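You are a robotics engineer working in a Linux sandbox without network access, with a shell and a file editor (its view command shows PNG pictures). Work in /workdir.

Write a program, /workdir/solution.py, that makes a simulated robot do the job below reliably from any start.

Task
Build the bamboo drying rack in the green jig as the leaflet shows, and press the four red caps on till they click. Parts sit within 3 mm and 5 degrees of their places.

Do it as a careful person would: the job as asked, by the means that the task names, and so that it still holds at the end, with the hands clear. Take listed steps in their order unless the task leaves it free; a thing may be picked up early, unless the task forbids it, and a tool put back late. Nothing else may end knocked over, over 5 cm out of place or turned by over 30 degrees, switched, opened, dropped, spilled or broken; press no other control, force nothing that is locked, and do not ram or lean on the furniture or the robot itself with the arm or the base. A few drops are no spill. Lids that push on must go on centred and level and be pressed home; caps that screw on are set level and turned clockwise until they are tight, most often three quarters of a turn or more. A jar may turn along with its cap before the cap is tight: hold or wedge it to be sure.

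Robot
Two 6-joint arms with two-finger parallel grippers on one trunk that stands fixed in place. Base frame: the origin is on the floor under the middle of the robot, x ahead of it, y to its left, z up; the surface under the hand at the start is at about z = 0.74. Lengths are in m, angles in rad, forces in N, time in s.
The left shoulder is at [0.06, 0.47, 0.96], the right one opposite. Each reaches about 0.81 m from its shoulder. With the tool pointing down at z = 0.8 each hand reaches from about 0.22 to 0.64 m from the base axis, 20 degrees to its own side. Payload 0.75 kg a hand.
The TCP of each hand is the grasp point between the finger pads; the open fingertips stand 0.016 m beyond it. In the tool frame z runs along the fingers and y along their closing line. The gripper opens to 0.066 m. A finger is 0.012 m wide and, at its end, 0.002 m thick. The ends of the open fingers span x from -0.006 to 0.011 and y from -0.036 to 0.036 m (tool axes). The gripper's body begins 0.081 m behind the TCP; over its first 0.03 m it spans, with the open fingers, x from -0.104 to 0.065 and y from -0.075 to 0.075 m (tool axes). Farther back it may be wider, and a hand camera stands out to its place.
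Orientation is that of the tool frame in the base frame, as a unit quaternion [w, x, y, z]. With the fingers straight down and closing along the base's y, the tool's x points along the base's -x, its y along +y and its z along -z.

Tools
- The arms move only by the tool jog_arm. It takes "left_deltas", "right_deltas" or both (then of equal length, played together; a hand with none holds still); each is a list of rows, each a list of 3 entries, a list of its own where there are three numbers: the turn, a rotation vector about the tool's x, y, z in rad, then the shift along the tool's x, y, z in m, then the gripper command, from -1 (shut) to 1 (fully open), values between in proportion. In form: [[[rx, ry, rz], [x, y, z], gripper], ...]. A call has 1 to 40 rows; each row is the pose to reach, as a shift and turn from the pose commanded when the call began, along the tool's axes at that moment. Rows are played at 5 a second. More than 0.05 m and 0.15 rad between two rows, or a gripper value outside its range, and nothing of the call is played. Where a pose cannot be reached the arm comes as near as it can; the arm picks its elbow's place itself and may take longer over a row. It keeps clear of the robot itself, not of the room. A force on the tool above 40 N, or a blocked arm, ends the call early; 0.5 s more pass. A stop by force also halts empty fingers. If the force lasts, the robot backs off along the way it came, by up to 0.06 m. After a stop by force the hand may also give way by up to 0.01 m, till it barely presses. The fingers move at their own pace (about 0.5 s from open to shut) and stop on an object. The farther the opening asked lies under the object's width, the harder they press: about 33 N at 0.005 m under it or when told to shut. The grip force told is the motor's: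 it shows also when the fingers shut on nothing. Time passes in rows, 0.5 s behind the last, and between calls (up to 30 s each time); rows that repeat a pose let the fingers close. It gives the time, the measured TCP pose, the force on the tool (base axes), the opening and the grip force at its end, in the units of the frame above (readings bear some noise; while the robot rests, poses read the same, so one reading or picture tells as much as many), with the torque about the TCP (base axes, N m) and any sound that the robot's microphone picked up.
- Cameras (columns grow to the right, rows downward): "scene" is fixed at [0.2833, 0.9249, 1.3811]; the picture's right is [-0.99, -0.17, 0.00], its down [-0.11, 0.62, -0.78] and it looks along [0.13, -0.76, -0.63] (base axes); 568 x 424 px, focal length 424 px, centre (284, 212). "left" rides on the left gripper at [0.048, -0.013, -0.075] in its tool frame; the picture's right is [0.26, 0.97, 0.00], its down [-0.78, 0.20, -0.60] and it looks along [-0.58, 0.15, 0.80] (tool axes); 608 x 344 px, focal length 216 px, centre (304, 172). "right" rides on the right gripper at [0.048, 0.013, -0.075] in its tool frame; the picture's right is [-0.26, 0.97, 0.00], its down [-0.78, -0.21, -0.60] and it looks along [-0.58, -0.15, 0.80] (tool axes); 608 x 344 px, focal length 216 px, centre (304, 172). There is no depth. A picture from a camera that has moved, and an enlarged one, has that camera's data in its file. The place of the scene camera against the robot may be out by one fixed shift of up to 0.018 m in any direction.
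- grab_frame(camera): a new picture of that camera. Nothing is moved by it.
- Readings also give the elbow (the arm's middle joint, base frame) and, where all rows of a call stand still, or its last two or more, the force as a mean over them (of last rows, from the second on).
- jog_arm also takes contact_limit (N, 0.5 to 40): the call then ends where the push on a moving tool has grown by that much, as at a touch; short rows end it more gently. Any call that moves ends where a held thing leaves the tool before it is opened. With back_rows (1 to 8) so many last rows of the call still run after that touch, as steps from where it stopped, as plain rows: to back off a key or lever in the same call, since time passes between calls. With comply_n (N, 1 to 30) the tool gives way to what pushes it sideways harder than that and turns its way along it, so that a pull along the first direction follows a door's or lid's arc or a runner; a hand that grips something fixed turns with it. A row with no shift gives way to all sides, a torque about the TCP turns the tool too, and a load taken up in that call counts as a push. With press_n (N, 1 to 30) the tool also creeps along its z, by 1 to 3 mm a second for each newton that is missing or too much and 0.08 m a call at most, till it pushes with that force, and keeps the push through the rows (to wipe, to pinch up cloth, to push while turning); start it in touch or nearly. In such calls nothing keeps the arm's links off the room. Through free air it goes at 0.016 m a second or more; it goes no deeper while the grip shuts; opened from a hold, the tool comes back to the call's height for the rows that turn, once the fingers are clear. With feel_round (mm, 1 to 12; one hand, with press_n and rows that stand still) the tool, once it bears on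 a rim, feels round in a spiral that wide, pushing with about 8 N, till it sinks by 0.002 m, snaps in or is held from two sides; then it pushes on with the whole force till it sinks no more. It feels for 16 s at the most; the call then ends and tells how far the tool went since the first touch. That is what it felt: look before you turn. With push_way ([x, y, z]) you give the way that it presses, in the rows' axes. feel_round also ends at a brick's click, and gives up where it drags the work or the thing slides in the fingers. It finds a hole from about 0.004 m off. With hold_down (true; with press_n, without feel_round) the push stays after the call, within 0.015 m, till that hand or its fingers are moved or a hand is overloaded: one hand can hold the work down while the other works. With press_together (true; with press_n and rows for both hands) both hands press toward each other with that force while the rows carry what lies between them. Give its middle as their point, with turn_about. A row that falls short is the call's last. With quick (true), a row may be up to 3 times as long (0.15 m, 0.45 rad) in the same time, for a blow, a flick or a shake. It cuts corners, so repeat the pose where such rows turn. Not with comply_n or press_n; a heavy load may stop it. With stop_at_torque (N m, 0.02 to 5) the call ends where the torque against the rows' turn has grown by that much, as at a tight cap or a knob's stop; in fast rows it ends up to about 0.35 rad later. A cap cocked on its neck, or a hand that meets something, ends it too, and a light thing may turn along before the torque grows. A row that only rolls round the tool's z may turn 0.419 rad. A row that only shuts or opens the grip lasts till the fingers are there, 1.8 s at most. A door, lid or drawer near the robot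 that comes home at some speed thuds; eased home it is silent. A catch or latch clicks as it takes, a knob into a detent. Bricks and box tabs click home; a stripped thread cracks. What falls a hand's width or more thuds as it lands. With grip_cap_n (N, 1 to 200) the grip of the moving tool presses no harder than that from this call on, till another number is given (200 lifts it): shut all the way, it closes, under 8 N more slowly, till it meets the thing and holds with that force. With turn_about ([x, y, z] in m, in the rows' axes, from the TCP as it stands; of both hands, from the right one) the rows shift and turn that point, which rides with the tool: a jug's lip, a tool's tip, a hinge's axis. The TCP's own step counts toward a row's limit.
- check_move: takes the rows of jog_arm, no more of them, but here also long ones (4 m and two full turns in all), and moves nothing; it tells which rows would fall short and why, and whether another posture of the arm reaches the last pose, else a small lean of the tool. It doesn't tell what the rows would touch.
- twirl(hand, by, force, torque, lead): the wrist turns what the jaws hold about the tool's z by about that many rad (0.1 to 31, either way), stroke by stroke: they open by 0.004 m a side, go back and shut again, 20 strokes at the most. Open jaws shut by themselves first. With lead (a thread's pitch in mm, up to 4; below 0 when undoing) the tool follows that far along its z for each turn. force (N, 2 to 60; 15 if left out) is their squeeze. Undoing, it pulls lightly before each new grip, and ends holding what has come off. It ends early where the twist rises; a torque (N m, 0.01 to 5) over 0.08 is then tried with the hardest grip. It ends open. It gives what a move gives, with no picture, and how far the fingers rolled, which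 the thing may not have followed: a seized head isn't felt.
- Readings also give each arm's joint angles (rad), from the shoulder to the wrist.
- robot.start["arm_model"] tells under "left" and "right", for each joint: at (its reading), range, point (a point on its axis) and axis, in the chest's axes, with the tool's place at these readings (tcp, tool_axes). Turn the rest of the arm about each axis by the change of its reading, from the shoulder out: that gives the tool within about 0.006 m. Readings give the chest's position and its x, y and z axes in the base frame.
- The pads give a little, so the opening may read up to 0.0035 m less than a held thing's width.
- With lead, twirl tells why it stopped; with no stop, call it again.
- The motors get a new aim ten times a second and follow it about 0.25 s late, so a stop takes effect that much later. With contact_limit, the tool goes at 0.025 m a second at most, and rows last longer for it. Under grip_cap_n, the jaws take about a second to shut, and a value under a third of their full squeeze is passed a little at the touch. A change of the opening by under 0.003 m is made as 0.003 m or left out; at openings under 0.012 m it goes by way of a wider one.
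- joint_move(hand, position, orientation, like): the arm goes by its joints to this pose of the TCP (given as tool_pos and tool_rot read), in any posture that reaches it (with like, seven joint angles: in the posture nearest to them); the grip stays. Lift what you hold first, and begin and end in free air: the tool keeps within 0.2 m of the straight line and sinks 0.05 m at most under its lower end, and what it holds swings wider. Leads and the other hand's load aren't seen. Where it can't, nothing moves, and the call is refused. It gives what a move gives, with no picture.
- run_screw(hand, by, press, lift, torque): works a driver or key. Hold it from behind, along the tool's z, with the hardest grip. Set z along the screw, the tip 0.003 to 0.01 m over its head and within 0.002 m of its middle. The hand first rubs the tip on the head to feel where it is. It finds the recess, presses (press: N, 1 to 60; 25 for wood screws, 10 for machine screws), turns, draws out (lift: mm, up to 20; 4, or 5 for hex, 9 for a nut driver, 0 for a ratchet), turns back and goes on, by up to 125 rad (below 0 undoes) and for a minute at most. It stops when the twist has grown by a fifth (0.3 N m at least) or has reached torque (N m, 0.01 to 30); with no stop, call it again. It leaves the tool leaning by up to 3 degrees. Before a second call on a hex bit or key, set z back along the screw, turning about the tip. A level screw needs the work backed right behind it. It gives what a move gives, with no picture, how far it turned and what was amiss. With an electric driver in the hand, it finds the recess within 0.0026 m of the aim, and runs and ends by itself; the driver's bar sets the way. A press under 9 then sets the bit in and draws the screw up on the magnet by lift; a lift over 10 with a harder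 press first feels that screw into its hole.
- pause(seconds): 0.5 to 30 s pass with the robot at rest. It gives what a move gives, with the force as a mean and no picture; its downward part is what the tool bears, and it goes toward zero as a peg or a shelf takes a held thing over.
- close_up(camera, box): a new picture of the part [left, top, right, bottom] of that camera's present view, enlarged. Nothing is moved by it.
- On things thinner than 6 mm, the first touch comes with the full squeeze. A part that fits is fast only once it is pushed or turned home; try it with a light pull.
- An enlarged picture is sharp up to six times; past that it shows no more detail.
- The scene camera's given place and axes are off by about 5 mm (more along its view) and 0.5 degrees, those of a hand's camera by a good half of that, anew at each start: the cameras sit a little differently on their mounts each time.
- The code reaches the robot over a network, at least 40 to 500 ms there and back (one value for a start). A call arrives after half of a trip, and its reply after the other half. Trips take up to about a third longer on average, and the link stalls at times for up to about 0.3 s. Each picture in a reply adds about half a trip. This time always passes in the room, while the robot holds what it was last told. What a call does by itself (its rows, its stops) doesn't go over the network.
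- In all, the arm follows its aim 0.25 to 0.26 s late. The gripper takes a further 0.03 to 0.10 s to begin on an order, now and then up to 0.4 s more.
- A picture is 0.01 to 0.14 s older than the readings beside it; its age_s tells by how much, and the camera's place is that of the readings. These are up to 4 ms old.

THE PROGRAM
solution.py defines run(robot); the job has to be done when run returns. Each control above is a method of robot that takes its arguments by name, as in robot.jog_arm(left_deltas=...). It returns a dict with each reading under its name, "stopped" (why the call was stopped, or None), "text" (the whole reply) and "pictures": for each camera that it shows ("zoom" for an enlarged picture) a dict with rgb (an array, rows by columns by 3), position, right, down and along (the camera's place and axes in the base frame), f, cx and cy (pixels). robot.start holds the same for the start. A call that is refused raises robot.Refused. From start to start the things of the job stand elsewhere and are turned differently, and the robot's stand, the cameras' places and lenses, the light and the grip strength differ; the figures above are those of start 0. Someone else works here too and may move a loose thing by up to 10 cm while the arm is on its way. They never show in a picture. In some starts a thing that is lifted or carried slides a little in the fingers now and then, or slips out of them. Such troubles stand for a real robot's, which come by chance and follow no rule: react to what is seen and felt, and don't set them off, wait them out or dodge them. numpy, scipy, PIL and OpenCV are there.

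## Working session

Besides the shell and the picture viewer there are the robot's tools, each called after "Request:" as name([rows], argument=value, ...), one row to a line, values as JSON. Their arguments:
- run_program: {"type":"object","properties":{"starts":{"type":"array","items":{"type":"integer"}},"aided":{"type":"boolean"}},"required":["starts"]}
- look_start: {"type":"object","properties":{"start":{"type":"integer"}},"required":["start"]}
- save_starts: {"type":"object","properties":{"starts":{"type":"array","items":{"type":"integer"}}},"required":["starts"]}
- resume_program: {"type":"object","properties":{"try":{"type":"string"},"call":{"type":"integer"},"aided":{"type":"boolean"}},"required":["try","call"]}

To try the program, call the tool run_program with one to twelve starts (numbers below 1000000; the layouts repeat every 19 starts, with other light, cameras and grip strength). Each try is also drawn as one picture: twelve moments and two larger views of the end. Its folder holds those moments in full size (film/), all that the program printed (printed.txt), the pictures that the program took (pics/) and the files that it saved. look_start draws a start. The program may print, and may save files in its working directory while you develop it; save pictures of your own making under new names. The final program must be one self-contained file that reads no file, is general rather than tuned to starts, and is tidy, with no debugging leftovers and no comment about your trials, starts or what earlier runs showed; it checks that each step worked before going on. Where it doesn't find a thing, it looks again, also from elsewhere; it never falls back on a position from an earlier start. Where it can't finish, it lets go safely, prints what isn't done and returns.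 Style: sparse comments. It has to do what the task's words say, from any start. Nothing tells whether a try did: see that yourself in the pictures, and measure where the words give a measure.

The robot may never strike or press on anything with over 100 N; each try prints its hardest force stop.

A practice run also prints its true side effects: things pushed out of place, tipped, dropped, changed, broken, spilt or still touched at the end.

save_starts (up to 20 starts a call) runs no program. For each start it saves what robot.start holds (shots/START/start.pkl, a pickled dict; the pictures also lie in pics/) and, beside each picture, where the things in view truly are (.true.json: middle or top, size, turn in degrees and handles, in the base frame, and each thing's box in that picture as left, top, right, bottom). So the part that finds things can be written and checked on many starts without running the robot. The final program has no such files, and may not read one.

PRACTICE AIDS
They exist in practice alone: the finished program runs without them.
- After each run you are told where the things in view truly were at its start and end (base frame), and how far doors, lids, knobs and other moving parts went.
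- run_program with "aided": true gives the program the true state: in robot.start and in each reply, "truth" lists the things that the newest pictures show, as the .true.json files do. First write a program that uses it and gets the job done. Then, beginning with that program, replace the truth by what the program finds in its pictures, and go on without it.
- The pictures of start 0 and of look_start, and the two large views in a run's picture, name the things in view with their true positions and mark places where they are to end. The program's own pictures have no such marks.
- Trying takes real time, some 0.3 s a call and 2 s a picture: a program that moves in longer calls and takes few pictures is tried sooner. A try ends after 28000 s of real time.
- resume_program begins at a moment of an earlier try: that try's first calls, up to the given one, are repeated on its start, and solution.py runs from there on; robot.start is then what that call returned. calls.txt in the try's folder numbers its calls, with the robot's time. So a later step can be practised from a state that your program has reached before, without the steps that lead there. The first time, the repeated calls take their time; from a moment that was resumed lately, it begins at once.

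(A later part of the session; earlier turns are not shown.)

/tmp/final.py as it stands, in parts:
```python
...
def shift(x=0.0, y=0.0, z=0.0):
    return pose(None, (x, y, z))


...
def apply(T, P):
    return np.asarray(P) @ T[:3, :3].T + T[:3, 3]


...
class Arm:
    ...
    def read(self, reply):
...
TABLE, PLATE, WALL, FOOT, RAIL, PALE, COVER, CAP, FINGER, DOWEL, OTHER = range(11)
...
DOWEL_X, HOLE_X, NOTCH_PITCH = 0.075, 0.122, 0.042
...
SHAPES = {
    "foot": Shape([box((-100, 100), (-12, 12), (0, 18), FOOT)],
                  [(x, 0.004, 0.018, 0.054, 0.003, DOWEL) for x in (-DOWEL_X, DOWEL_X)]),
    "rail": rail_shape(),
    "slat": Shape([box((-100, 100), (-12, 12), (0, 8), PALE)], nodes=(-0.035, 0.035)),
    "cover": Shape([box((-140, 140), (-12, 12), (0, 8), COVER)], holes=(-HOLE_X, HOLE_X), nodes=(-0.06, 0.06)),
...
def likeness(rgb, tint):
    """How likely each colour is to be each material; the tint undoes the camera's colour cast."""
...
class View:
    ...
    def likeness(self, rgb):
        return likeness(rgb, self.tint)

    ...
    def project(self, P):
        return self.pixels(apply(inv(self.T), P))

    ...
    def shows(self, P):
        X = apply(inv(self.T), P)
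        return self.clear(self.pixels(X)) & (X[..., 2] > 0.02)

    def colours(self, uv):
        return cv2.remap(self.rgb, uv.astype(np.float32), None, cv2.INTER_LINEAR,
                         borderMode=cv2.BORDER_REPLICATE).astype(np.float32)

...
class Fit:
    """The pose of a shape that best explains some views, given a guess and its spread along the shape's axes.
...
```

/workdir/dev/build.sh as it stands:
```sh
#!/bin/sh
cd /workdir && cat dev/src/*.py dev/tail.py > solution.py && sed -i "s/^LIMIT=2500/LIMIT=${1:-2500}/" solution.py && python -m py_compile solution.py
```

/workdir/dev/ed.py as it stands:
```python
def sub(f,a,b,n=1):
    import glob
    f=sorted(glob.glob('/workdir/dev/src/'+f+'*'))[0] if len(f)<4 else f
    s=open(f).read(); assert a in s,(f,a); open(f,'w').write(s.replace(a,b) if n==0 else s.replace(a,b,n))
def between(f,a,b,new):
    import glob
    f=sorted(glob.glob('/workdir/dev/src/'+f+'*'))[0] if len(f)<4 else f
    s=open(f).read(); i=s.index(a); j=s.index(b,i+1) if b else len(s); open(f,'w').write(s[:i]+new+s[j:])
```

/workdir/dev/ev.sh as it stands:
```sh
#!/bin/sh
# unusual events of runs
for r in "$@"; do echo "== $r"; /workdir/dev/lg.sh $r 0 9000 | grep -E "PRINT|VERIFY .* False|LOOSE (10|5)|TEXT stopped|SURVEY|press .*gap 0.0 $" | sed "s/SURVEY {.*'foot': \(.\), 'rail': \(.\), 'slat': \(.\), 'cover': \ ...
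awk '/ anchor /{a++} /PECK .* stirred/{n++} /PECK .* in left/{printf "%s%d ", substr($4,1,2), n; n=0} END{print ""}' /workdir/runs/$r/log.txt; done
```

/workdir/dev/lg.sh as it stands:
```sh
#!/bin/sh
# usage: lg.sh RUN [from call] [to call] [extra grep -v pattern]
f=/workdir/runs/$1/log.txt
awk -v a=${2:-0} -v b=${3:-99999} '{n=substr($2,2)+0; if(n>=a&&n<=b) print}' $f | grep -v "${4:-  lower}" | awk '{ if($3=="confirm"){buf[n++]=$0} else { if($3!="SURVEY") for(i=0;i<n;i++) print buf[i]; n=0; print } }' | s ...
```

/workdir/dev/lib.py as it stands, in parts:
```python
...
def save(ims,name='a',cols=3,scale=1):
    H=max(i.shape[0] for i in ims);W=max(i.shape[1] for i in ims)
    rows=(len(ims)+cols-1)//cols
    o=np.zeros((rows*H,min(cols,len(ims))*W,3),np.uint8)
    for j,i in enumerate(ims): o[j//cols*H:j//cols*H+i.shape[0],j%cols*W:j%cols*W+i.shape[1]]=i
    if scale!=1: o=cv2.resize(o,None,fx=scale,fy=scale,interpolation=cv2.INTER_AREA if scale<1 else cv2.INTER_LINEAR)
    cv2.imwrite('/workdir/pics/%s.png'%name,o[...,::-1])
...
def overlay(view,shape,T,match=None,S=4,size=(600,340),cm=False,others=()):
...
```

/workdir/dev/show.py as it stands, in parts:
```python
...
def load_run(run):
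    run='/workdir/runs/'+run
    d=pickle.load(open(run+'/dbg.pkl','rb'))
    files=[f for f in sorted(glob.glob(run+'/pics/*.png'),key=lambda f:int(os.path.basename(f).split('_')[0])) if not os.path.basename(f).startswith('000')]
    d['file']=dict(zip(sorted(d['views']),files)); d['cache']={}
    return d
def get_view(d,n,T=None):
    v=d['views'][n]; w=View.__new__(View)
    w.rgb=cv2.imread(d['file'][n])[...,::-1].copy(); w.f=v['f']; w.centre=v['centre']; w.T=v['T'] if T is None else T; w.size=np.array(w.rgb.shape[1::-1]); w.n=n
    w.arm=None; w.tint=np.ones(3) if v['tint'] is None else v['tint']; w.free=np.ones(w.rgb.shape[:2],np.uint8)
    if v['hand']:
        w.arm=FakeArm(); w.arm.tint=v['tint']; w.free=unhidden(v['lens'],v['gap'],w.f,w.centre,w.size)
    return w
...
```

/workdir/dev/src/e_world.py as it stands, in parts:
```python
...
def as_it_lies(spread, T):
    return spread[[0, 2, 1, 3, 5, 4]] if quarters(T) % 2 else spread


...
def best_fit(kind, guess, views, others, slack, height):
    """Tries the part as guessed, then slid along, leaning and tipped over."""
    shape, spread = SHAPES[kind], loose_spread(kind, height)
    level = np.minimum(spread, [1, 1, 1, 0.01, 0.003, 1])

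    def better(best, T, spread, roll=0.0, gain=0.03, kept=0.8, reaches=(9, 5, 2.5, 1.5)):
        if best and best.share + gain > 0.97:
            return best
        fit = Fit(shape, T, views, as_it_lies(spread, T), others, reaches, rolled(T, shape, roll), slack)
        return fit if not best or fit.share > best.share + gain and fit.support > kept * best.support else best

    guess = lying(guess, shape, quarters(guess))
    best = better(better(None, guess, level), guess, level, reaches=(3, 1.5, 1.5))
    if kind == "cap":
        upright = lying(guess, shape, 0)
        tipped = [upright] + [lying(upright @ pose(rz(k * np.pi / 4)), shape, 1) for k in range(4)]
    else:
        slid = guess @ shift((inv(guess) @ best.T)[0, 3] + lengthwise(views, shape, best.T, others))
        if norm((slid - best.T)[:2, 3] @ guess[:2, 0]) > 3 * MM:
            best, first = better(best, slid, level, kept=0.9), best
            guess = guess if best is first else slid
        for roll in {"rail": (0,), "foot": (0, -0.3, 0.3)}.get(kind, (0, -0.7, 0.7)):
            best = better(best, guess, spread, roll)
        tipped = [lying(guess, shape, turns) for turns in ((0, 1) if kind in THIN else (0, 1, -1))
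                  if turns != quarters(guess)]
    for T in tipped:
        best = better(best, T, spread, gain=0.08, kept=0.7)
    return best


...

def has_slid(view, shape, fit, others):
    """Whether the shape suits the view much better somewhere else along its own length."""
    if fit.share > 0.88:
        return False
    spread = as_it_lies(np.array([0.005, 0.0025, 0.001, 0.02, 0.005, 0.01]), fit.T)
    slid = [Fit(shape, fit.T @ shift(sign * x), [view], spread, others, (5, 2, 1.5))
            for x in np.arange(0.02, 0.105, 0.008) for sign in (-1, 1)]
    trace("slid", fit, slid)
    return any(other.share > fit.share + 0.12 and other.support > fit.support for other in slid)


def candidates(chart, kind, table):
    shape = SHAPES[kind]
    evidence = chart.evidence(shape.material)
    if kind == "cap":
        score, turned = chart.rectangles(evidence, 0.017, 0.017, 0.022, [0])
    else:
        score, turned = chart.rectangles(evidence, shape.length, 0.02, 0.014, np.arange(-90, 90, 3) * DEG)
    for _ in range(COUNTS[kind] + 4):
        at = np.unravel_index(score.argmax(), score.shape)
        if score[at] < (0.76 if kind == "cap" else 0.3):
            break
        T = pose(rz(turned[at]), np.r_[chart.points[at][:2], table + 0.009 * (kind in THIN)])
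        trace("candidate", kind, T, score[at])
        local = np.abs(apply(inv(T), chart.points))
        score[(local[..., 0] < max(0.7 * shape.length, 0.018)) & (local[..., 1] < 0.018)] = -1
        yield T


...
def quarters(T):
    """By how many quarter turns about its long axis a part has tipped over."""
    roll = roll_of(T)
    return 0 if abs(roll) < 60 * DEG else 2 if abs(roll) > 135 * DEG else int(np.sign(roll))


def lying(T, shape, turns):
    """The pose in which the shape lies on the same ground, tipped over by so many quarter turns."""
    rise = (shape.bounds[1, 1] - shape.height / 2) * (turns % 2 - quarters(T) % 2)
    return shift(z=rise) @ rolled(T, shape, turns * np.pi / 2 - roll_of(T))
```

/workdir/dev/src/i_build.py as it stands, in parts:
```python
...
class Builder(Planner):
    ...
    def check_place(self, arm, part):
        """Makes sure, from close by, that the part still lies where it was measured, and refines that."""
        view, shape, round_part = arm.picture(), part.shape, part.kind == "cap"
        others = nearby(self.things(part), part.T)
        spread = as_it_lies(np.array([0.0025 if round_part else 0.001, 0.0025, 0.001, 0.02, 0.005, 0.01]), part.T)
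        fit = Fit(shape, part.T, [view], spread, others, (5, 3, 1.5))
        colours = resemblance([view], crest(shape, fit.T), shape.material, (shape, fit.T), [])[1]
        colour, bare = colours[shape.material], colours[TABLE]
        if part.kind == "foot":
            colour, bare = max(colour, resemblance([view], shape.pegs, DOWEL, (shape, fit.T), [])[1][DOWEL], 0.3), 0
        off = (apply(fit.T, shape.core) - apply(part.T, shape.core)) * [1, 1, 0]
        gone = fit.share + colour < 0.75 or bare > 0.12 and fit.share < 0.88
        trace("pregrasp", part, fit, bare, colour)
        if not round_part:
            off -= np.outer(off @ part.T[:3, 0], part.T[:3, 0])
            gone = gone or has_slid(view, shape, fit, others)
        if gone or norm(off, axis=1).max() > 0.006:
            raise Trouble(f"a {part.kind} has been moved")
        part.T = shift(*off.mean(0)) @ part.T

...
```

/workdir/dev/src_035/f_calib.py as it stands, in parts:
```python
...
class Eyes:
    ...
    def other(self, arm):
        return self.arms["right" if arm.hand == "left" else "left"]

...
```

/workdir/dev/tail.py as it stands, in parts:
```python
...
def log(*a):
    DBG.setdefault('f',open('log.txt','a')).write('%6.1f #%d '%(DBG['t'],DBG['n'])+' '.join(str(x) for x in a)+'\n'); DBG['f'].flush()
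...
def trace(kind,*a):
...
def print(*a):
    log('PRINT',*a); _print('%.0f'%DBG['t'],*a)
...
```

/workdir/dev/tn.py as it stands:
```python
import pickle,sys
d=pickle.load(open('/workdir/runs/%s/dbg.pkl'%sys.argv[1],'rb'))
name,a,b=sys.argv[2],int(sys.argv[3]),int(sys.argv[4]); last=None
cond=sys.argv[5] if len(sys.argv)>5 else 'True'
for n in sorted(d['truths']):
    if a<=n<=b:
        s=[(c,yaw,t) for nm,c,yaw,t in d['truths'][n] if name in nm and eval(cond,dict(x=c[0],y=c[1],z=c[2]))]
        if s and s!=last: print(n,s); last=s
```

Request:
run_program(starts=[67,76,77,78,82,86,89,93], aided=true)

```text
start 67: the program ran to its end; ended at 1808 s after 1138 calls; force stops 0; side effects: none; picture: runs/044_start67/film.png
truly, at the start (base frame, m): dowelled foot middle [0.449, 0.424, 0.767], turned 99.0 degrees; notched rail middle [0.412, 0.361, 0.748], turned 1.0 degrees; green cover strip middle [0.466, 0.493, 0.756], turned 4.0 degrees; dowelled foot middle [0.564, -0.044, 0.767], turned -8.0 degrees; notched rail middle [0.638, 0.348, 0.748], turned 89.0 degrees; green cover strip middle [0.412, 0.581, 0.751], turned 8.0 degrees; bamboo slat middle [0.422, -0.057, 0.756], turned 0.0 degrees; bamboo slat middle [0.405, -0.096, 0.756], turned 0.0 degrees; bamboo slat middle [0.388, -0.153, 0.756], turned 2.0 degrees; bamboo slat middle [0.41, -0.205, 0.756], turned -5.0 degrees; bamboo slat middle [0.417, -0.298, 0.751], turned -7.0 degrees; dowel cap middle [0.382, -0.015, 0.749], turned 179.0 degrees; dowel cap middle [0.57, -0.191, 0.749], turned -26.0 degrees; dowel cap middle [0.619, -0.12, 0.749], turned -156.0 degrees; dowel cap middle [0.627, -0.227, 0.749], turned -23.0 degrees; red cracker pack middle [0.36, -0.375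, 0.75], turned -2.0 degrees
truly, at the end (base frame, m): dowelled foot middle [0.409, 0.042, 0.779], turned 90.0 degrees; notched rail middle [0.484, 0.164, 0.778], turned -90.0 degrees; green cover strip middle [0.484, 0.164, 0.79], turned -90.0 degrees; dowelled foot middle [0.409, 0.286, 0.779], turned 90.0 degrees; notched rail middle [0.334, 0.164, 0.778], turned 90.0 degrees; green cover strip middle [0.334, 0.164, 0.79], turned -90.0 degrees; bamboo slat middle [0.409, 0.248, 0.782], turned 0.0 degrees; bamboo slat middle [0.41, 0.206, 0.782], turned 0.0 degrees; bamboo slat middle [0.41, 0.164, 0.782], turned 0.0 degrees; bamboo slat middle [0.409, 0.122, 0.782], turned 0.0 degrees; bamboo slat middle [0.41, 0.08, 0.782], turned 0.0 degrees; dowel cap middle [0.484, 0.286, 0.803], turned -143.0 degrees; dowel cap middle [0.484, 0.042, 0.803], turned 39.0 degrees; dowel cap middle [0.334, 0.286, 0.803], turned -84.0 degrees; dowel cap middle [0.334, 0.042, 0.803], turned 15.0 degrees; yellow cracker pack middle [0.36, -0.465, 0.75], turned 2.0 degrees
1808 The rack is built.
cpu 109

start 76: the program ran to its end; ended at 1665 s after 1036 calls; force stops 0; side effects: none; picture: runs/044_start76/film.png
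truly, at the start (base frame, m): dowelled foot middle [0.515, 0.218, 0.767], turned 1.0 degrees; notched rail middle [0.383, 0.369, 0.748], turned -5.0 degrees; green cover strip middle [0.389, 0.441, 0.744], turned 4.0 degrees; dowelled foot middle [0.513, -0.012, 0.767], turned 2.0 degrees; notched rail middle [0.581, 0.332, 0.748], turned -97.0 degrees; green cover strip middle [0.388, 0.553, 0.756], turned -5.0 degrees; bamboo slat middle [0.373, -0.027, 0.756], turned 3.0 degrees; bamboo slat middle [0.378, -0.089, 0.756], turned -2.0 degrees; bamboo slat middle [0.359, -0.16, 0.756], turned 3.0 degrees; bamboo slat middle [0.367, -0.209, 0.756], turned 1.0 degrees; bamboo slat middle [0.355, -0.275, 0.756], turned -5.0 degrees; dowel cap middle [0.587, 0.136, 0.749], turned 10.0 degrees; dowel cap middle [0.504, -0.227, 0.749], turned -56.0 degrees; dowel cap middle [0.589, -0.096, 0.749], turned -69.0 degrees; dowel cap middle [0.606, -0.239, 0.749], turned -107.0 degrees; red cracker pack middle [0.31, -0.375, 0.75], turned -2.0 degrees
truly, at the end (base frame, m): dowelled foot middle [0.359, 0.043, 0.779], turned 90.0 degrees; notched rail middle [0.435, 0.165, 0.778], turned -90.0 degrees; green cover strip middle [0.435, 0.165, 0.79], turned -90.0 degrees; dowelled foot middle [0.361, 0.287, 0.779], turned 90.0 degrees; notched rail middle [0.286, 0.164, 0.778], turned -90.0 degrees; green cover strip middle [0.286, 0.164, 0.79], turned -90.0 degrees; bamboo slat middle [0.361, 0.248, 0.782], turned 0.0 degrees; bamboo slat middle [0.361, 0.206, 0.782], turned 0.0 degrees; bamboo slat middle [0.36, 0.164, 0.782], turned 0.0 degrees; bamboo slat middle [0.36, 0.123, 0.782], turned 0.0 degrees; bamboo slat middle [0.358, 0.08, 0.782], turned 0.0 degrees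; dowel cap middle [0.436, 0.287, 0.803], turned 15.0 degrees; dowel cap middle [0.284, 0.043, 0.803], turned -67.0 degrees; dowel cap middle [0.286, 0.287, 0.803], turned -18.0 degrees; dowel cap middle [0.434, 0.043, 0.803], turned -64.0 degrees; yellow cracker pack middle [0.31, -0.465, 0.75], turned 2.0 degrees
456 Trouble: a rail has been moved.
1665 The rack is built.
cpu 121

start 77: the program ran to its end; ended at 1593 s after 1150 calls; force stops 0; side effects: none; picture: runs/044_start77/film.png
truly, at the start (base frame, m): dowelled foot middle [0.644, 0.194, 0.767], turned -27.0 degrees; notched rail middle [0.428, 0.322, 0.748], turned -1.0 degrees; green cover strip middle [0.435, 0.437, 0.756], turned 0.0 degrees; dowelled foot middle [0.591, -0.06, 0.767], turned -33.0 degrees; notched rail middle [0.499, 0.378, 0.748], turned 3.0 degrees; green cover strip middle [0.538, 0.509, 0.755], turned -8.0 degrees; bamboo slat middle [0.392, -0.093, 0.756], turned 4.0 degrees; bamboo slat middle [0.405, -0.143, 0.756], turned 1.0 degrees; bamboo slat middle [0.366, -0.195, 0.756], turned -2.0 degrees; bamboo slat middle [0.401, -0.25, 0.756], turned 7.0 degrees; bamboo slat middle [0.404, -0.308, 0.756], turned -1.0 degrees; dowel cap middle [0.527, -0.182, 0.749], turned 7.0 degrees; dowel cap middle [0.583, -0.253, 0.749], turned -42.0 degrees; dowel cap middle [0.549, -0.296, 0.749], turned -141.0 degrees; dowel cap middle [0.643, -0.18, 0.749], turned -42.0 degrees; red cracker pack middle [0.36, -0.425, 0.75], turned -2.0 degrees
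truly, at the end (base frame, m): dowelled foot middle [0.41, 0.238, 0.779], turned 90.0 degrees; notched rail middle [0.335, 0.115, 0.778], turned -90.0 degrees; green cover strip middle [0.485, 0.115, 0.79], turned -90.0 degrees; dowelled foot middle [0.409, -0.007, 0.779], turned -90.0 degrees; notched rail middle [0.485, 0.115, 0.778], turned -90.0 degrees; green cover strip middle [0.334, 0.115, 0.79], turned -90.0 degrees; bamboo slat middle [0.41, 0.199, 0.782], turned 0.0 degrees; bamboo slat middle [0.409, 0.158, 0.782], turned 0.0 degrees; bamboo slat middle [0.41, 0.116, 0.782], turned 0.0 degrees; bamboo slat middle [0.409, 0.074, 0.782], turned 180.0 degrees; bamboo slat middle [0.41, 0.032, 0.782], turned 0.0 degrees; dowel cap middle [0.485, 0.237, 0.803], turned 49.0 degrees; dowel cap middle [0.334, -0.007, 0.803], turned -4.0 degrees; dowel cap middle [0.484, -0.007, 0.803], turned -103.0 degrees; dowel cap middle [0.335, 0.238, 0.803], turned 58.0 degrees; yellow cracker pack middle [0.36, -0.515, 0.75], turned 2.0 degrees
1593 The rack is built.
cpu 130

start 78: the program ran to its end; ended at 1300 s after 992 calls; force stops 0; side effects: none; picture: runs/044_start78/film.png
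truly, at the start (base frame, m): dowelled foot middle [0.599, 0.233, 0.767], turned 171.0 degrees; notched rail middle [0.468, 0.417, 0.748], turned -5.0 degrees; green cover strip middle [0.435, 0.537, 0.756], turned 0.0 degrees; dowelled foot middle [0.682, -0.181, 0.767], turned 3.0 degrees; notched rail middle [0.409, 0.479, 0.748], turned -4.0 degrees; green cover strip middle [0.436, 0.579, 0.756], turned -1.0 degrees; bamboo slat middle [0.422, 0.023, 0.756], turned -4.0 degrees; bamboo slat middle [0.416, -0.039, 0.756], turned 1.0 degrees; bamboo slat middle [0.385, -0.092, 0.756], turned 2.0 degrees; bamboo slat middle [0.424, -0.154, 0.756], turned 6.0 degrees; bamboo slat middle [0.424, -0.212, 0.756], turned -4.0 degrees; dowel cap middle [0.62, 0.076, 0.749], turned -52.0 degrees; dowel cap middle [0.452, -0.287, 0.749], turned 157.0 degrees; dowel cap middle [0.559, -0.191, 0.749], turned -11.0 degrees; dowel cap middle [0.574, 0.101, 0.749], turned 41.0 degrees; red cracker pack middle [0.36, -0.325, 0.75], turned -2.0 degrees
truly, at the end (base frame, m): dowelled foot middle [0.41, 0.092, 0.779], turned -90.0 degrees; notched rail middle [0.485, 0.214, 0.778], turned -90.0 degrees; green cover strip middle [0.485, 0.214, 0.79], turned -90.0 degrees; dowelled foot middle [0.41, 0.337, 0.779], turned 90.0 degrees; notched rail middle [0.336, 0.214, 0.778], turned -90.0 degrees; green cover strip middle [0.335, 0.214, 0.79], turned -90.0 degrees; bamboo slat middle [0.411, 0.298, 0.782], turned 0.0 degrees; bamboo slat middle [0.41, 0.256, 0.782], turned 0.0 degrees; bamboo slat middle [0.411, 0.214, 0.782], turned 0.0 degrees; bamboo slat middle [0.411, 0.172, 0.782], turned -1.0 degrees; bamboo slat middle [0.41, 0.13, 0.782], turned 0.0 degrees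; dowel cap middle [0.335, 0.337, 0.803], turned 14.0 degrees; dowel cap middle [0.335, 0.092, 0.803], turned 148.0 degrees; dowel cap middle [0.485, 0.092, 0.803], turned 75.0 degrees; dowel cap middle [0.485, 0.336, 0.803], turned 38.0 degrees; yellow cracker pack middle [0.36, -0.415, 0.75], turned 2.0 degrees
1300 The rack is built.
cpu 99

start 82: the program ran to its end; ended at 1338 s after 1026 calls; force stops 0; side effects: none; picture: runs/044_start82/film.png
truly, at the start (base frame, m): dowelled foot middle [0.51, 0.135, 0.767], turned 10.0 degrees; notched rail middle [0.394, 0.366, 0.748], turned 0.0 degrees; green cover strip middle [0.415, 0.469, 0.756], turned 1.0 degrees; dowelled foot middle [0.601, 0.266, 0.767], turned 165.0 degrees; notched rail middle [0.383, 0.418, 0.748], turned 1.0 degrees; green cover strip middle [0.419, 0.538, 0.756], turned 11.0 degrees; bamboo slat middle [0.399, -0.028, 0.754], turned -3.0 degrees; bamboo slat middle [0.36, -0.077, 0.756], turned -2.0 degrees; bamboo slat middle [0.469, -0.154, 0.752], turned 3.0 degrees; bamboo slat middle [0.359, -0.216, 0.756], turned -1.0 degrees; bamboo slat middle [0.438, -0.287, 0.752], turned -4.0 degrees; dowel cap middle [0.619, -0.077, 0.749], turned 89.0 degrees; dowel cap middle [0.492, -0.225, 0.749], turned -139.0 degrees; dowel cap middle [0.61, 0.075, 0.749], turned -43.0 degrees; dowel cap middle [0.627, -0.026, 0.749], turned 143.0 degrees; rack leaflet middle [0.761, 0.14, 0.873], turned -89.0 degrees
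truly, at the end (base frame, m): dowelled foot middle [0.36, 0.043, 0.779], turned 90.0 degrees; notched rail middle [0.286, 0.165, 0.778], turned -90.0 degrees; green cover strip middle [0.286, 0.165, 0.79], turned -90.0 degrees; dowelled foot middle [0.361, 0.287, 0.779], turned -90.0 degrees; notched rail middle [0.436, 0.165, 0.778], turned -90.0 degrees; green cover strip middle [0.436, 0.164, 0.79], turned -90.0 degrees; bamboo slat middle [0.361, 0.249, 0.782], turned 0.0 degrees; bamboo slat middle [0.36, 0.206, 0.782], turned 0.0 degrees; bamboo slat middle [0.36, 0.165, 0.782], turned 0.0 degrees; bamboo slat middle [0.36, 0.123, 0.782], turned 0.0 degrees; bamboo slat middle [0.36, 0.081, 0.782], turned 0.0 degrees; dowel cap middle [0.285, 0.043, 0.803], turned 91.0 degrees; dowel cap middle [0.435, 0.043, 0.803], turned -167.0 degrees; dowel cap middle [0.436, 0.287, 0.803], turned -79.0 degrees; dowel cap middle [0.286, 0.287, 0.803], turned -87.0 degrees; yellow cracker pack middle [0.31, -0.465, 0.75], turned 2.0 degrees
1338 The rack is built.
cpu 104

start 86: the program ran to its end; ended at 2487 s after 1773 calls; force stops 0; side effects: none; picture: runs/044_start86/film.png
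truly, at the start (base frame, m): dowelled foot middle [0.449, 0.424, 0.767], turned 99.0 degrees; notched rail middle [0.412, 0.361, 0.748], turned 1.0 degrees; green cover strip middle [0.466, 0.493, 0.756], turned 4.0 degrees; dowelled foot middle [0.564, -0.044, 0.767], turned -8.0 degrees; notched rail middle [0.638, 0.348, 0.748], turned 89.0 degrees; green cover strip middle [0.412, 0.581, 0.751], turned 8.0 degrees; bamboo slat middle [0.422, -0.057, 0.756], turned 0.0 degrees; bamboo slat middle [0.405, -0.096, 0.756], turned 0.0 degrees; bamboo slat middle [0.388, -0.153, 0.756], turned 2.0 degrees; bamboo slat middle [0.41, -0.205, 0.756], turned -5.0 degrees; bamboo slat middle [0.417, -0.298, 0.751], turned -7.0 degrees; dowel cap middle [0.382, -0.015, 0.749], turned 179.0 degrees; dowel cap middle [0.57, -0.191, 0.749], turned -26.0 degrees; dowel cap middle [0.619, -0.12, 0.749], turned -156.0 degrees; dowel cap middle [0.627, -0.227, 0.749], turned -23.0 degrees; red cracker pack middle [0.36, -0.375, 0.75], turned -2.0 degrees
truly, at the end (base frame, m): dowelled foot middle [0.411, 0.043, 0.779], turned 90.0 degrees; notched rail middle [0.336, 0.165, 0.778], turned -90.0 degrees; green cover strip middle [0.486, 0.165, 0.79], turned -90.0 degrees; dowelled foot middle [0.41, 0.287, 0.779], turned 90.0 degrees; notched rail middle [0.484, 0.165, 0.778], turned 90.0 degrees; green cover strip middle [0.335, 0.164, 0.79], turned -89.0 degrees; bamboo slat middle [0.409, 0.248, 0.782], turned 0.0 degrees; bamboo slat middle [0.409, 0.207, 0.782], turned 0.0 degrees; bamboo slat middle [0.409, 0.165, 0.782], turned 0.0 degrees; bamboo slat middle [0.409, 0.123, 0.782], turned 0.0 degrees; bamboo slat middle [0.409, 0.081, 0.782], turned 0.0 degrees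; dowel cap middle [0.485, 0.287, 0.803], turned -144.0 degrees; dowel cap middle [0.486, 0.043, 0.803], turned -2.0 degrees; dowel cap middle [0.335, 0.287, 0.803], turned -88.0 degrees; dowel cap middle [0.336, 0.043, 0.803], turned -174.0 degrees; yellow cracker pack middle [0.36, -0.465, 0.75], turned 2.0 degrees
500 Trouble: a rail has been moved.
576 Trouble: a rail has been moved.
655 Trouble: a rail has been moved.
731 Trouble: a rail has been moved.
810 Trouble: a rail has been moved.
957 Trouble: a rail has been moved.
2192 Trouble: a cap is not where it was expected.
2487 The rack is built.
cpu 221

start 89: the program ran to its end; ended at 2221 s after 1488 calls; force stops 0; side effects: none; picture: runs/044_start89/film.png
truly, at the start (base frame, m): dowelled foot middle [0.612, 0.151, 0.767], turned -29.0 degrees; notched rail middle [0.414, 0.362, 0.748], turned 4.0 degrees; green cover strip middle [0.436, 0.493, 0.756], turned -1.0 degrees; dowelled foot middle [0.462, -0.304, 0.767], turned 87.0 degrees; notched rail middle [0.405, 0.424, 0.748], turned -2.0 degrees; green cover strip middle [0.507, 0.557, 0.756], turned -8.0 degrees; bamboo slat middle [0.391, -0.036, 0.756], turned -5.0 degrees; bamboo slat middle [0.405, -0.096, 0.756], turned 0.0 degrees; bamboo slat middle [0.42, -0.159, 0.756], turned -2.0 degrees; bamboo slat middle [0.48, -0.204, 0.755], turned 1.0 degrees; bamboo slat middle [0.405, -0.258, 0.756], turned 0.0 degrees; dowel cap middle [0.563, -0.009, 0.749], turned 87.0 degrees; dowel cap middle [0.543, -0.07, 0.749], turned 52.0 degrees; dowel cap middle [0.639, -0.272, 0.749], turned 92.0 degrees; dowel cap middle [0.553, -0.156, 0.749], turned 175.0 degrees; red cracker pack middle [0.36, -0.375, 0.75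], turned -2.0 degrees
truly, at the end (base frame, m): dowelled foot middle [0.41, 0.043, 0.779], turned 90.0 degrees; notched rail middle [0.335, 0.165, 0.778], turned -90.0 degrees; green cover strip middle [0.485, 0.164, 0.79], turned -90.0 degrees; dowelled foot middle [0.409, 0.287, 0.779], turned 90.0 degrees; notched rail middle [0.484, 0.164, 0.778], turned -90.0 degrees; green cover strip middle [0.334, 0.165, 0.79], turned -90.0 degrees; bamboo slat middle [0.41, 0.249, 0.782], turned 0.0 degrees; bamboo slat middle [0.41, 0.206, 0.782], turned 0.0 degrees; bamboo slat middle [0.41, 0.164, 0.782], turned 0.0 degrees; bamboo slat middle [0.41, 0.122, 0.782], turned 0.0 degrees; bamboo slat middle [0.409, 0.081, 0.782], turned 180.0 degrees; dowel cap middle [0.484, 0.287, 0.803], turned 105.0 degrees; dowel cap middle [0.334, 0.287, 0.803], turned 41.0 degrees; dowel cap middle [0.335, 0.043, 0.803], turned -179.0 degrees; yellow cracker pack middle [0.36, -0.465, 0.75], turned 2.0 degrees; red cracker pack middle [0.36, -0.375, 0.75], turned -2.0 degrees
873 Trouble: a slat has been moved.
1143 Trouble: a slat has been moved.
1460 Trouble: a slat is not where it was expected.
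1877 Trouble: a cap has been moved.
2221 The rack is built.
cpu 211

start 93: the program ran to its end; ended at 1469 s after 993 calls; force stops 0; side effects: none; picture: runs/044_start93/film.png
truly, at the start (base frame, m): dowelled foot middle [0.618, 0.421, 0.767], turned -4.0 degrees; notched rail middle [0.439, 0.5, 0.748], turned -2.0 degrees; green cover strip middle [0.436, 0.643, 0.756], turned 1.0 degrees; dowelled foot middle [0.626, 0.146, 0.767], turned 1.0 degrees; notched rail middle [0.461, 0.576, 0.748], turned -6.0 degrees; green cover strip middle [0.468, 0.703, 0.756], turned 0.0 degrees; bamboo slat middle [0.405, 0.116, 0.756], turned 8.0 degrees; bamboo slat middle [0.414, 0.053, 0.756], turned -6.0 degrees; bamboo slat middle [0.463, -0.003, 0.756], turned 2.0 degrees; bamboo slat middle [0.397, -0.062, 0.756], turned -4.0 degrees; bamboo slat middle [0.384, -0.12, 0.756], turned -1.0 degrees; dowel cap middle [0.535, -0.161, 0.749], turned 58.0 degrees; dowel cap middle [0.596, -0.185, 0.749], turned 82.0 degrees; dowel cap middle [0.596, -0.032, 0.749], turned -26.0 degrees; dowel cap middle [0.554, 0.166, 0.749], turned 157.0 degrees; red cracker pack middle [0.36, -0.225, 0.75], turned -2.0 degrees
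truly, at the end (base frame, m): dowelled foot middle [0.409, 0.193, 0.779], turned 90.0 degrees; notched rail middle [0.484, 0.315, 0.778], turned -90.0 degrees; green cover strip middle [0.485, 0.314, 0.79], turned -90.0 degrees; dowelled foot middle [0.409, 0.437, 0.779], turned -90.0 degrees; notched rail middle [0.335, 0.314, 0.778], turned -90.0 degrees; green cover strip middle [0.335, 0.314, 0.79], turned -90.0 degrees; bamboo slat middle [0.409, 0.398, 0.782], turned 0.0 degrees; bamboo slat middle [0.41, 0.356, 0.782], turned 0.0 degrees; bamboo slat middle [0.409, 0.314, 0.782], turned 0.0 degrees; bamboo slat middle [0.41, 0.272, 0.782], turned 0.0 degrees; bamboo slat middle [0.41, 0.231, 0.782], turned 0.0 degrees; dowel cap middle [0.484, 0.193, 0.803], turned 129.0 degrees; dowel cap middle [0.334, 0.193, 0.803], turned 79.0 degrees; dowel cap middle [0.334, 0.437, 0.803], turned -16.0 degrees; dowel cap middle [0.484, 0.437, 0.803], turned -166.0 degrees; noodle cracker box right front ear middle [0.324, -0.466, 0.741], turned to -0.0 degrees (shut 90.0, open 0.0)
truly, parts that move: noodle cracker box right front ear turns from 90 (shut) to 0 (open) degrees: -0 at the start, -0 to -0 on the way, -0 at the end; noodle cracker box right side turns from 90 (shut) to 0 (open) degrees: 0 at the start, 0 to 0 on the way, 0 at the end
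1469 The rack is built.
cpu 107
```

```bash
cd /workdir; dev/ev.sh 044_start76 044_start86 044_start89 | cut -c1-900; dev/lg.sh 044_start86 270 600 | grep -E "WAY|pregrasp|slid |PRINT|picked" | cut -c1-170 | head -40;  python dev/tn.py 044_start86 "notched rail" 270 600 | cut -c1-150 | head -12
```

```text
== 044_start76
#80 SURVEY 22524 | #260 PRINT Trouble: a rail has been moved. | #296 SURVEY 01524 | #1036 PRINT The rack is built. | 
ra1 ra2 sl2 sl2 sl2 sl2 sl1 co2 co1 ca1 ca2 ca1 ca1 
== 044_start86
#77 SURVEY 22524 | #205 VERIFY foot False [-0.2 1.2 2.4] yaw 179.8 | #209 VERIFY foot False [1.2 0.6 0.5] yaw 179.6 | #227 LOOSE 5 fit 253 [-5.3 1.8 1.3] share 0.89 n 82 | #286 VERIFY foot False [0.9 1.2 3.6] yaw -179.2 | #290 VERIFY foot False [0.9 1.3 4.3] yaw -179.1 | #335 PRINT Trouble: a rail has been moved. | #368 SURVEY 02524 | #374 PRINT Trouble: a rail has been moved. | #407 SURVEY 02524 | #413 PRINT Trouble: a rail has been moved. | #446 SURVEY 02524 | #452 PRINT Trouble: a rail has been moved. | #485 SURVEY 02524 | #491 PRINT Trouble: a rail has been moved. | #524 SURVEY 02524 | #581 PRINT Trouble: a rail has been moved. | #614 SURVEY 01524 | #1500 LOOSE 10 fit 1206 [17.2 1. -11. ] share 0.79 n 11 | #1543 PRINT Trouble: a cap is not where it was expected. | #1575 SURVEY 00001 | #1773 PRINT The rack is built. | 
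ra2 ra2 ra2 sl2 sl2 sl1 sl1 sl1 co1 co3 ca3 ca2 ca1 ca2 ca1 ca1 
== 044_start89
#77 SURVEY 12524 | #185 SURVEY 12524 | #268 VERIFY foot False [1.1 1.4 3.8] yaw 0.6 | #272 VERIFY foot False [1.5 1.1 4. ] yaw 0.8 | #486 LOOSE 5 fit 668 [3.2 1.1 -0.5] share 0.77 n 67 | #585 PRINT Trouble: a slat has been moved. | #595 VERIFY slat False [2.1 1.1 0.4] yaw -0.0 | #595 VERIFY slat False [1.8 0.9 0.3] yaw -0.1 | #619 SURVEY 00524 | #623 VERIFY slat False [1.9 0.7 0.1] yaw -0.0 | #767 PRINT Trouble: a slat has been moved. | #777 VERIFY slat False [1.9 1.7 0.4] yaw -0.5 | #801 SURVEY 00324 | #805 VERIFY slat False [1.8 1.6 -0. ] yaw -0.6 | #977 PRINT Trouble: a slat is not where it was expected. | #1010 SURVEY 00124 | #1022 VERIFY slat False [2. 1.2 0.3] yaw -0.2 | #1239 PRINT Trouble: a cap has been moved. | #1273 SURVEY 00003 | #1488 PRINT The rack is built. | 
ra3 ra1 sl1 sl2 sl4 sl1 sl1 co2 co1 ca3 ca2 ca1 ca2 
#290 WAY direct foot [413.9 288.7 755.5] yaw -179.5 roll -3.2 pitch -1.9 left cost 0.0 lean 0 at [0. 0. 19.] open 0.044 -> [413. 287.4 751.2] yaw 179.6 roll 0.0 pitch 0.0
#292 pregrasp fit 330 [-0.8 0.3 0.1] mm [-0.2 0.1 -0. ] deg share 0.89 shown 0.00 colour 0.99
#303 pregrasp fit 331 [-0.6 0.3 -0.2] mm [0.3 0.3 -0.2] deg share 0.79 shown 0.00 colour 0.99
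#303 slid 0.79/93 > 0.66/94 @-44 fit 338
#304 picked foot gap 22.9
#333 WAY direct rail [415.7 361.1 738.8] yaw 0.5 roll -0.1 pitch -0.1 left cost 0.0 lean 0 at [-21. 0. 19.] open 0.044 -> [487.4 164.8 769.2] yaw -90.2 roll 0.0 pitch 0.0
#335 pregrasp fit 375 [-0.8 -0.3 -1.1] mm [0. 0.1 0.6] deg share 0.03 shown 0.40 colour 0.46
#335 PRINT Trouble: a rail has been moved.
#372 WAY direct rail [519.5 377.1 737.5] yaw 0.2 roll -0.1 pitch -0.0 left cost 0.0 lean 0 at [-21. 0. 19.] open 0.044 -> [487.7 164.2 769.2] yaw -90.2 roll 0.0 pitch 0.0
#374 pregrasp fit 444 [-0.3 0.1 0.8] mm [0.5 -0.1 0. ] deg share 0.83 shown 0.04 colour 0.93
#374 slid 0.83/231 > 0.99/302 @-42 fit 451
#374 PRINT Trouble: a rail has been moved.
#411 WAY direct rail [519.7 377.2 737.6] yaw 0.2 roll -0.2 pitch 0.1 left cost 0.1 lean 5 at [20. 0. 19.5] open 0.044 -> [487.6 164.2 769.2] yaw -90.2 roll 0.0 pitch 0.0
#413 pregrasp fit 528 [-0.5 -0.3 0.7] mm [0.3 -0.1 0.1] deg share 0.79 shown 0.04 colour 0.92
#413 slid 0.79/154 > 1.00/229 @-43 fit 535
#413 PRINT Trouble: a rail has been moved.
#450 WAY direct rail [519.5 377.1 737.7] yaw 0.2 roll -0.1 pitch 0.0 left cost 1.5 lean 10 at [-44.1 0. 19.8] open 0.044 -> [487.5 164.4 769.2] yaw -90.1 roll 0.0 pitch 0
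#452 pregrasp fit 613 [-0.2 0.1 0.4] mm [0.5 -0. 0.1] deg share 0.87 shown 0.04 colour 0.93
#452 slid 0.87/271 > 1.00/320 @-42 fit 620
#452 PRINT Trouble: a rail has been moved.
#489 WAY direct rail [519.5 377.3 737.5] yaw 0.2 roll -0.1 pitch 0.1 left cost 1.9 lean 5 at [41. 0. 19.5] open 0.044 -> [487.5 164.3 769.2] yaw -90.2 roll 0.0 pitch 0.0
#491 pregrasp fit 697 [-0.3 -0.4 1.5] mm [0.7 -0.1 0.2] deg share 0.80 shown 0.05 colour 0.89
#491 slid 0.80/194 > 1.00/233 @-42 fit 704
#491 PRINT Trouble: a rail has been moved.
#528 WAY direct rail [640.8 347.5 739.2] yaw 88.3 roll -0.4 pitch -0.1 left cost 2.5 lean 15 at [-17.9 -0. 20. ] open 0.044 -> [487.4 164.3 769.2] yaw 89.7 roll 0.0 pitch
#530 pregrasp fit 780 [1.1 0.1 0.3] mm [0. 0.2 0.1] deg share 0.93 shown 0.00 colour 0.83
#538 pregrasp fit 781 [0.7 0.2 0.2] mm [-0.2 0.1 0.2] deg share 0.86 shown 0.00 colour 0.88
#539 picked rail gap 23.2
#579 WAY direct rail [519.5 377.2 737.6] yaw 0.2 roll -0.1 pitch 0.1 left cost 2.8 lean 0 at [0. 0. 19.] open 0.044 -> [337.7 165.6 769.2] yaw -90.4 roll 0.0 pitch 0.0
#581 pregrasp fit 828 [-0.3 -0.3 0.9] mm [0.3 -0.1 0.1] deg share 0.75 shown 0.24 colour 0.72
#581 PRINT Trouble: a rail has been moved.
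270 [([0.412, 0.361, 0.748], 1.0, 0), ([0.638, 0.348, 0.748], 89.0, 0)]
334 [([0.473, 0.377, 0.748], 1.0, 0), ([0.638, 0.348, 0.748], 89.0, 0)]
335 [([0.474, 0.377, 0.748], 1.0, 0), ([0.638, 0.348, 0.748], 89.0, 0)]
539 [([0.474, 0.377, 0.748], 1.0, 0), ([0.637, 0.348, 0.748], 89.0, 0)]
541 [([0.474, 0.377, 0.748], 1.0, 0), ([0.63, 0.346, 0.83], 89.0, 3)]
542 [([0.474, 0.377, 0.748], 1.0, 0), ([0.481, 0.158, 0.852], 90.0, 2)]
543 [([0.474, 0.377, 0.748], 1.0, 0), ([0.481, 0.159, 0.852], 90.0, 2)]
544 [([0.474, 0.377, 0.748], 1.0, 0), ([0.485, 0.158, 0.837], 90.0, 0)]
546 [([0.474, 0.377, 0.748], 1.0, 0), ([0.485, 0.159, 0.831], 90.0, 0)]
547 [([0.474, 0.377, 0.748], 1.0, 0), ([0.484, 0.16, 0.826], 90.0, 0)]
548 [([0.474, 0.377, 0.748], 1.0, 0), ([0.484, 0.163, 0.821], 90.0, 1)]
549 [([0.474, 0.377, 0.748], 1.0, 0), ([0.483, 0.163, 0.816], 90.0, 1)]
```

```bash
cd /workdir; python - <<'E'
exec(open('dev/ed.py').read())
EW='/workdir/dev/src/e_world.py'
between(EW,'def has_slid(','def candidates(','''def slid_along(view, shape, fit, others):
    """A fit somewhere else along the shape's own length that suits the view much better, or else the given one."""
    if fit.share > 0.88:
        return fit
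    spread = as_it_lies(np.array([0.005, 0.0025, 0.001, 0.02, 0.005, 0.01]), fit.T)
    slid = [Fit(shape, fit.T @ shift(sign * x), [view], spread, others, (5, 2, 1.5))
            for x in np.arange(0.02, 0.105, 0.008) for sign in (-1, 1)]
    trace("slid", fit, slid)
    better = [other for other in slid if other.share > fit.share + 0.12 and other.support > fit.support]
    return max(better, key=lambda other: other.share, default=fit)


''')
sub(EW,'''        for roll in {"rail": (0,),''','''        if kind == "rail":
            for slid in (best.T @ shift(-NOTCH_PITCH), best.T @ shift(NOTCH_PITCH)):
                best = better(best, lying(slid, shape, quarters(slid)), level, kept=0.9)
        for roll in {"rail": (0,),''')
sub('i_','''            gone = gone or has_slid(view, shape, fit, others)
''','''            slid = slid_along(view, shape, fit, others)
            if slid is not fit:
                gone, part.T = True, slid.T
''')
E
dev/lg.sh 044_start89 575 1025 | grep -E "WAY|pregrasp|slid |PRINT|picked|VERIFY|seated" | cut -c1-150 | sed -n '1,14p;24,40p'; dev/lg.sh 044_start89 972 977;  python dev/tn.py 044_start89 "bamboo slat" 575 590 | cut -c1-250 | head -4; python dev/tn.py 044_start89 "bamboo slat" 760 770 | cut -c1-250 | head -4; python dev/tn.py 044_start89 "bamboo slat" 965 980 | cut -c1-250 | tail -3
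```

```text
#575 pregrasp fit 696 [0.9 0.6 0.9] mm [0. 0.1 -0. ] deg share 0.83 shown 0.10 colour 0.46
#585 pregrasp fit 719 [0.9 -0. 0.8] mm [0.2 0. -0. ] deg share 0.78 shown 0.14 colour 0.37
#585 PRINT Trouble: a slat has been moved.
#595 VERIFY slat False [2.1 1.1 0.4] yaw -0.0 roll 0.0 pitch -0.1
#595 VERIFY slat False [1.8 0.9 0.3] yaw -0.1 roll 0.0 pitch -0.1
#623 VERIFY slat False [1.9 0.7 0.1] yaw -0.0 roll -0.0 pitch -0.0
#623 WAY direct slat [404.4 252.6 780.1] yaw -0.3 roll -0.0 pitch -0.0 left cost 0.0 lean 0 at [0. 0. 17.] open 0.038 -> [402.8 252.2 779.9] yaw -0.5 
#625 pregrasp fit 783 [-0.4 -0.7 -0.4] mm [0.4 0.3 0. ] deg share 0.99 shown 0.00 colour 0.94
#636 pregrasp fit 784 [-0.3 -0.3 -0.5] mm [0.4 0.5 0. ] deg share 0.96 shown 0.02 colour 0.89
#637 picked slat gap 22.8
#651 VERIFY slat True [0.8 1.6 0.1] yaw 0.0 roll -0.0 pitch -0.1
#655 VERIFY slat True [1.5 0.9 0. ] yaw -0.0 roll -0.0 pitch -0.0
#660 WAY relay slat [412.9 -156.5 754.5] yaw -2.5 roll -0.1 pitch 0.3 right cost 2.8 lean 10 at [-23.1 0. 17.8] open 0.033 -> [382.6 -32.3 755.2] yaw 
#662 pregrasp fit 812 [0.8 0.3 0.9] mm [0.1 0.1 -0. ] deg share 0.84 shown 0.04 colour 0.57
#754 WAY relay slat [472.9 -201.5 754.8] yaw 0.4 roll -0.3 pitch -6.3 right cost 1.3 lean 5 at [-1. 0. 17.5] open 0.044 -> [382.6 -32.3 755.2] yaw -4.
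#756 pregrasp fit 890 [1.1 0.2 0.6] mm [-0. 0.1 0. ] deg share 0.79 shown 0.09 colour 0.40
#767 pregrasp fit 913 [0.8 0.1 0.4] mm [0.1 0. -0. ] deg share 0.68 shown 0.12 colour 0.37
#767 PRINT Trouble: a slat has been moved.
#777 VERIFY slat True [1.3 1.1 0.3] yaw -0.5 roll 0.0 pitch -0.1
#777 VERIFY slat True [1.2 1.8 0.4] yaw -0.5 roll 0.0 pitch -0.1
#777 VERIFY slat False [1.9 1.7 0.4] yaw -0.5 roll 0.0 pitch -0.1
#805 VERIFY slat False [1.8 1.6 -0. ] yaw -0.6 roll -0.0 pitch -0.0
#805 WAY direct slat [404.1 211.5 779.9] yaw -0.9 roll -0.0 pitch -0.0 left cost 0.0 lean 0 at [0. 0. 17.] open 0.038 -> [402.7 211. 779.9] yaw -0.6 r
#807 pregrasp fit 970 [-0.2 -1.1 0. ] mm [0.5 0.4 -0.1] deg share 1.00 shown 0.01 colour 0.93
#817 pregrasp fit 971 [-0.3 -0.1 -0.1] mm [0.4 0.4 -0. ] deg share 0.94 shown 0.03 colour 0.88
#818 picked slat gap 22.8
#833 VERIFY slat True [1.4 0.9 -0. ] yaw -0.5 roll -0.0 pitch -0.0
#838 WAY relay slat [472.9 -201.2 754.9] yaw 0.4 roll -0.1 pitch -6.3 right cost 2.8 lean 10 at [-23.1 0. 17.8] open 0.044 -> [382.6 -32.3 755.2] yaw 
#840 pregrasp fit 986 [0.7 -0.1 0.8] mm [-0.2 0.1 -0. ] deg share 0.77 shown 0.08 colour 0.46
#850 pregrasp fit 1009 [0.8 0.1 0.9] mm [-0.1 0.1 -0. ] deg share 0.66 shown 0.10 colour 0.38
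#851 picked slat gap 22.8
#977 confirm slat fit 1121 [402.3 83.6 780.4] yaw 179.6 roll -0.9 pitch -0.2 share 0.76 shown 1.00 colour 0.37
#977 confirm slat fit 1128 [402.3 83.6 780.5] yaw 179.6 roll -0.9 pitch -0.2 share 0.75 shown 1.00 colour 0.38
#977 PRINT Trouble: a slat is not where it was expected.
575 [([0.411, 0.249, 0.782], 0.0, 0), ([0.411, 0.207, 0.782], 0.0, 0), ([0.42, -0.159, 0.756], -2.0, 0), ([0.48, -0.204, 0.755], 1.0, 7), ([0.405, -0.258, 0.756], 0.0, 0)]
760 [([0.41, 0.25, 0.782], 0.0, 0), ([0.411, 0.208, 0.782], 0.0, 0), ([0.41, 0.165, 0.782], 0.0, 0), ([0.48, -0.204, 0.755], 1.0, 7), ([0.405, -0.258, 0.756], 0.0, 0)]
969 [([0.411, 0.251, 0.782], 0.0, 0), ([0.411, 0.208, 0.782], 0.0, 0), ([0.411, 0.166, 0.782], 0.0, 0), ([0.411, 0.124, 0.782], 0.0, 0), ([0.41, 0.082, 0.786], 180.0, 1)]
970 [([0.411, 0.251, 0.782], 0.0, 0), ([0.411, 0.208, 0.782], 0.0, 0), ([0.411, 0.166, 0.782], 0.0, 0), ([0.411, 0.124, 0.782], 0.0, 0), ([0.41, 0.083, 0.786], 180.0, 1)]
971 [([0.411, 0.251, 0.782], 0.0, 0), ([0.411, 0.208, 0.782], 0.0, 0), ([0.411, 0.166, 0.782], 0.0, 0), ([0.411, 0.124, 0.782], 0.0, 0), ([0.41, 0.082, 0.782], 180.0, 0)]
```

```bash
cd /workdir; dev/build.sh; python - <<'E'
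import sys
sys.argv=['x']
exec(open('/workdir/dev/show.py').read().split("if __name__")[0])
d=load_run('044_start89'); ims=[]
for a in (719,913,1121):
    f=d['fits'][a]; n,T,_,_=f['views'][0]; v=get_view(d,n,T); sh=SHAPES['slat']
    ims.append(overlay(v,sh,f['T'],(None,f['matches'][0])))
    ims.append(overlay(v,sh,f['T'],(None,f['matches'][0]),cm=True))
    P=apply(f['T'],sh.core); ok=v.shows(P); c=v.colours(v.project(P)[None])[0][ok]*v.tint+8
    L=np.log(c); print(a,d['views'][n]['hand'],v.tint); print(np.c_[L[:,0]-L[:,1],L[:,2]-L[:,1],L[:,1],v.likeness((c-8)/v.tint)[:,[TABLE,FOOT,RAIL,PALE]]][::3][:7].round(2))
save(ims,cols=2,scale=.9)
E
```

```text
719 right [1.0731 1.     1.0968]
[[ 0.22 -0.49  4.28  0.    0.    0.37  0.61]
 [ 0.22 -0.47  4.09  0.03  0.02  0.35  0.57]
 [ 0.22 -0.48  4.08  0.02  0.02  0.42  0.51]
 [ 0.22 -0.39  5.    0.17  0.01  0.16  0.63]
 [ 0.23 -0.39  5.09  0.3   0.02  0.19  0.45]
 [ 0.23 -0.39  4.45  0.55  0.05  0.12  0.25]
 [ 0.23 -0.49  3.99  0.03  0.06  0.49  0.36]]
913 right [1.0731 1.     1.0968]
[[ 0.26 -0.49  4.6   0.    0.02  0.57  0.39]
 [ 0.25 -0.49  3.99  0.04  0.14  0.49  0.28]
 [ 0.27 -0.47  4.13  0.06  0.32  0.37  0.21]
 [ 0.2  -0.41  4.44  0.03  0.    0.09  0.87]
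 [ 0.24 -0.43  4.57  0.07  0.05  0.33  0.53]
 [ 0.22 -0.35  4.83  0.81  0.02  0.05  0.09]
 [ 0.2  -0.48  4.08  0.01  0.01  0.35  0.59]]
1121 right [1.0731 1.     1.0968]
[[ 0.22 -0.42  5.16  0.01  0.    0.11  0.87]
 [ 0.25 -0.45  4.92  0.02  0.02  0.4   0.54]
 [ 0.26 -0.38  4.61  0.78  0.15  0.03  0.02]
 [ 0.25 -0.45  4.81  0.02  0.03  0.4   0.54]
 [ 0.27 -0.45  4.98  0.07  0.12  0.41  0.35]
 [ 0.26 -0.44  4.99  0.06  0.08  0.4   0.42]
 [ 0.25 -0.43  5.11  0.06  0.04  0.33  0.54]]
```

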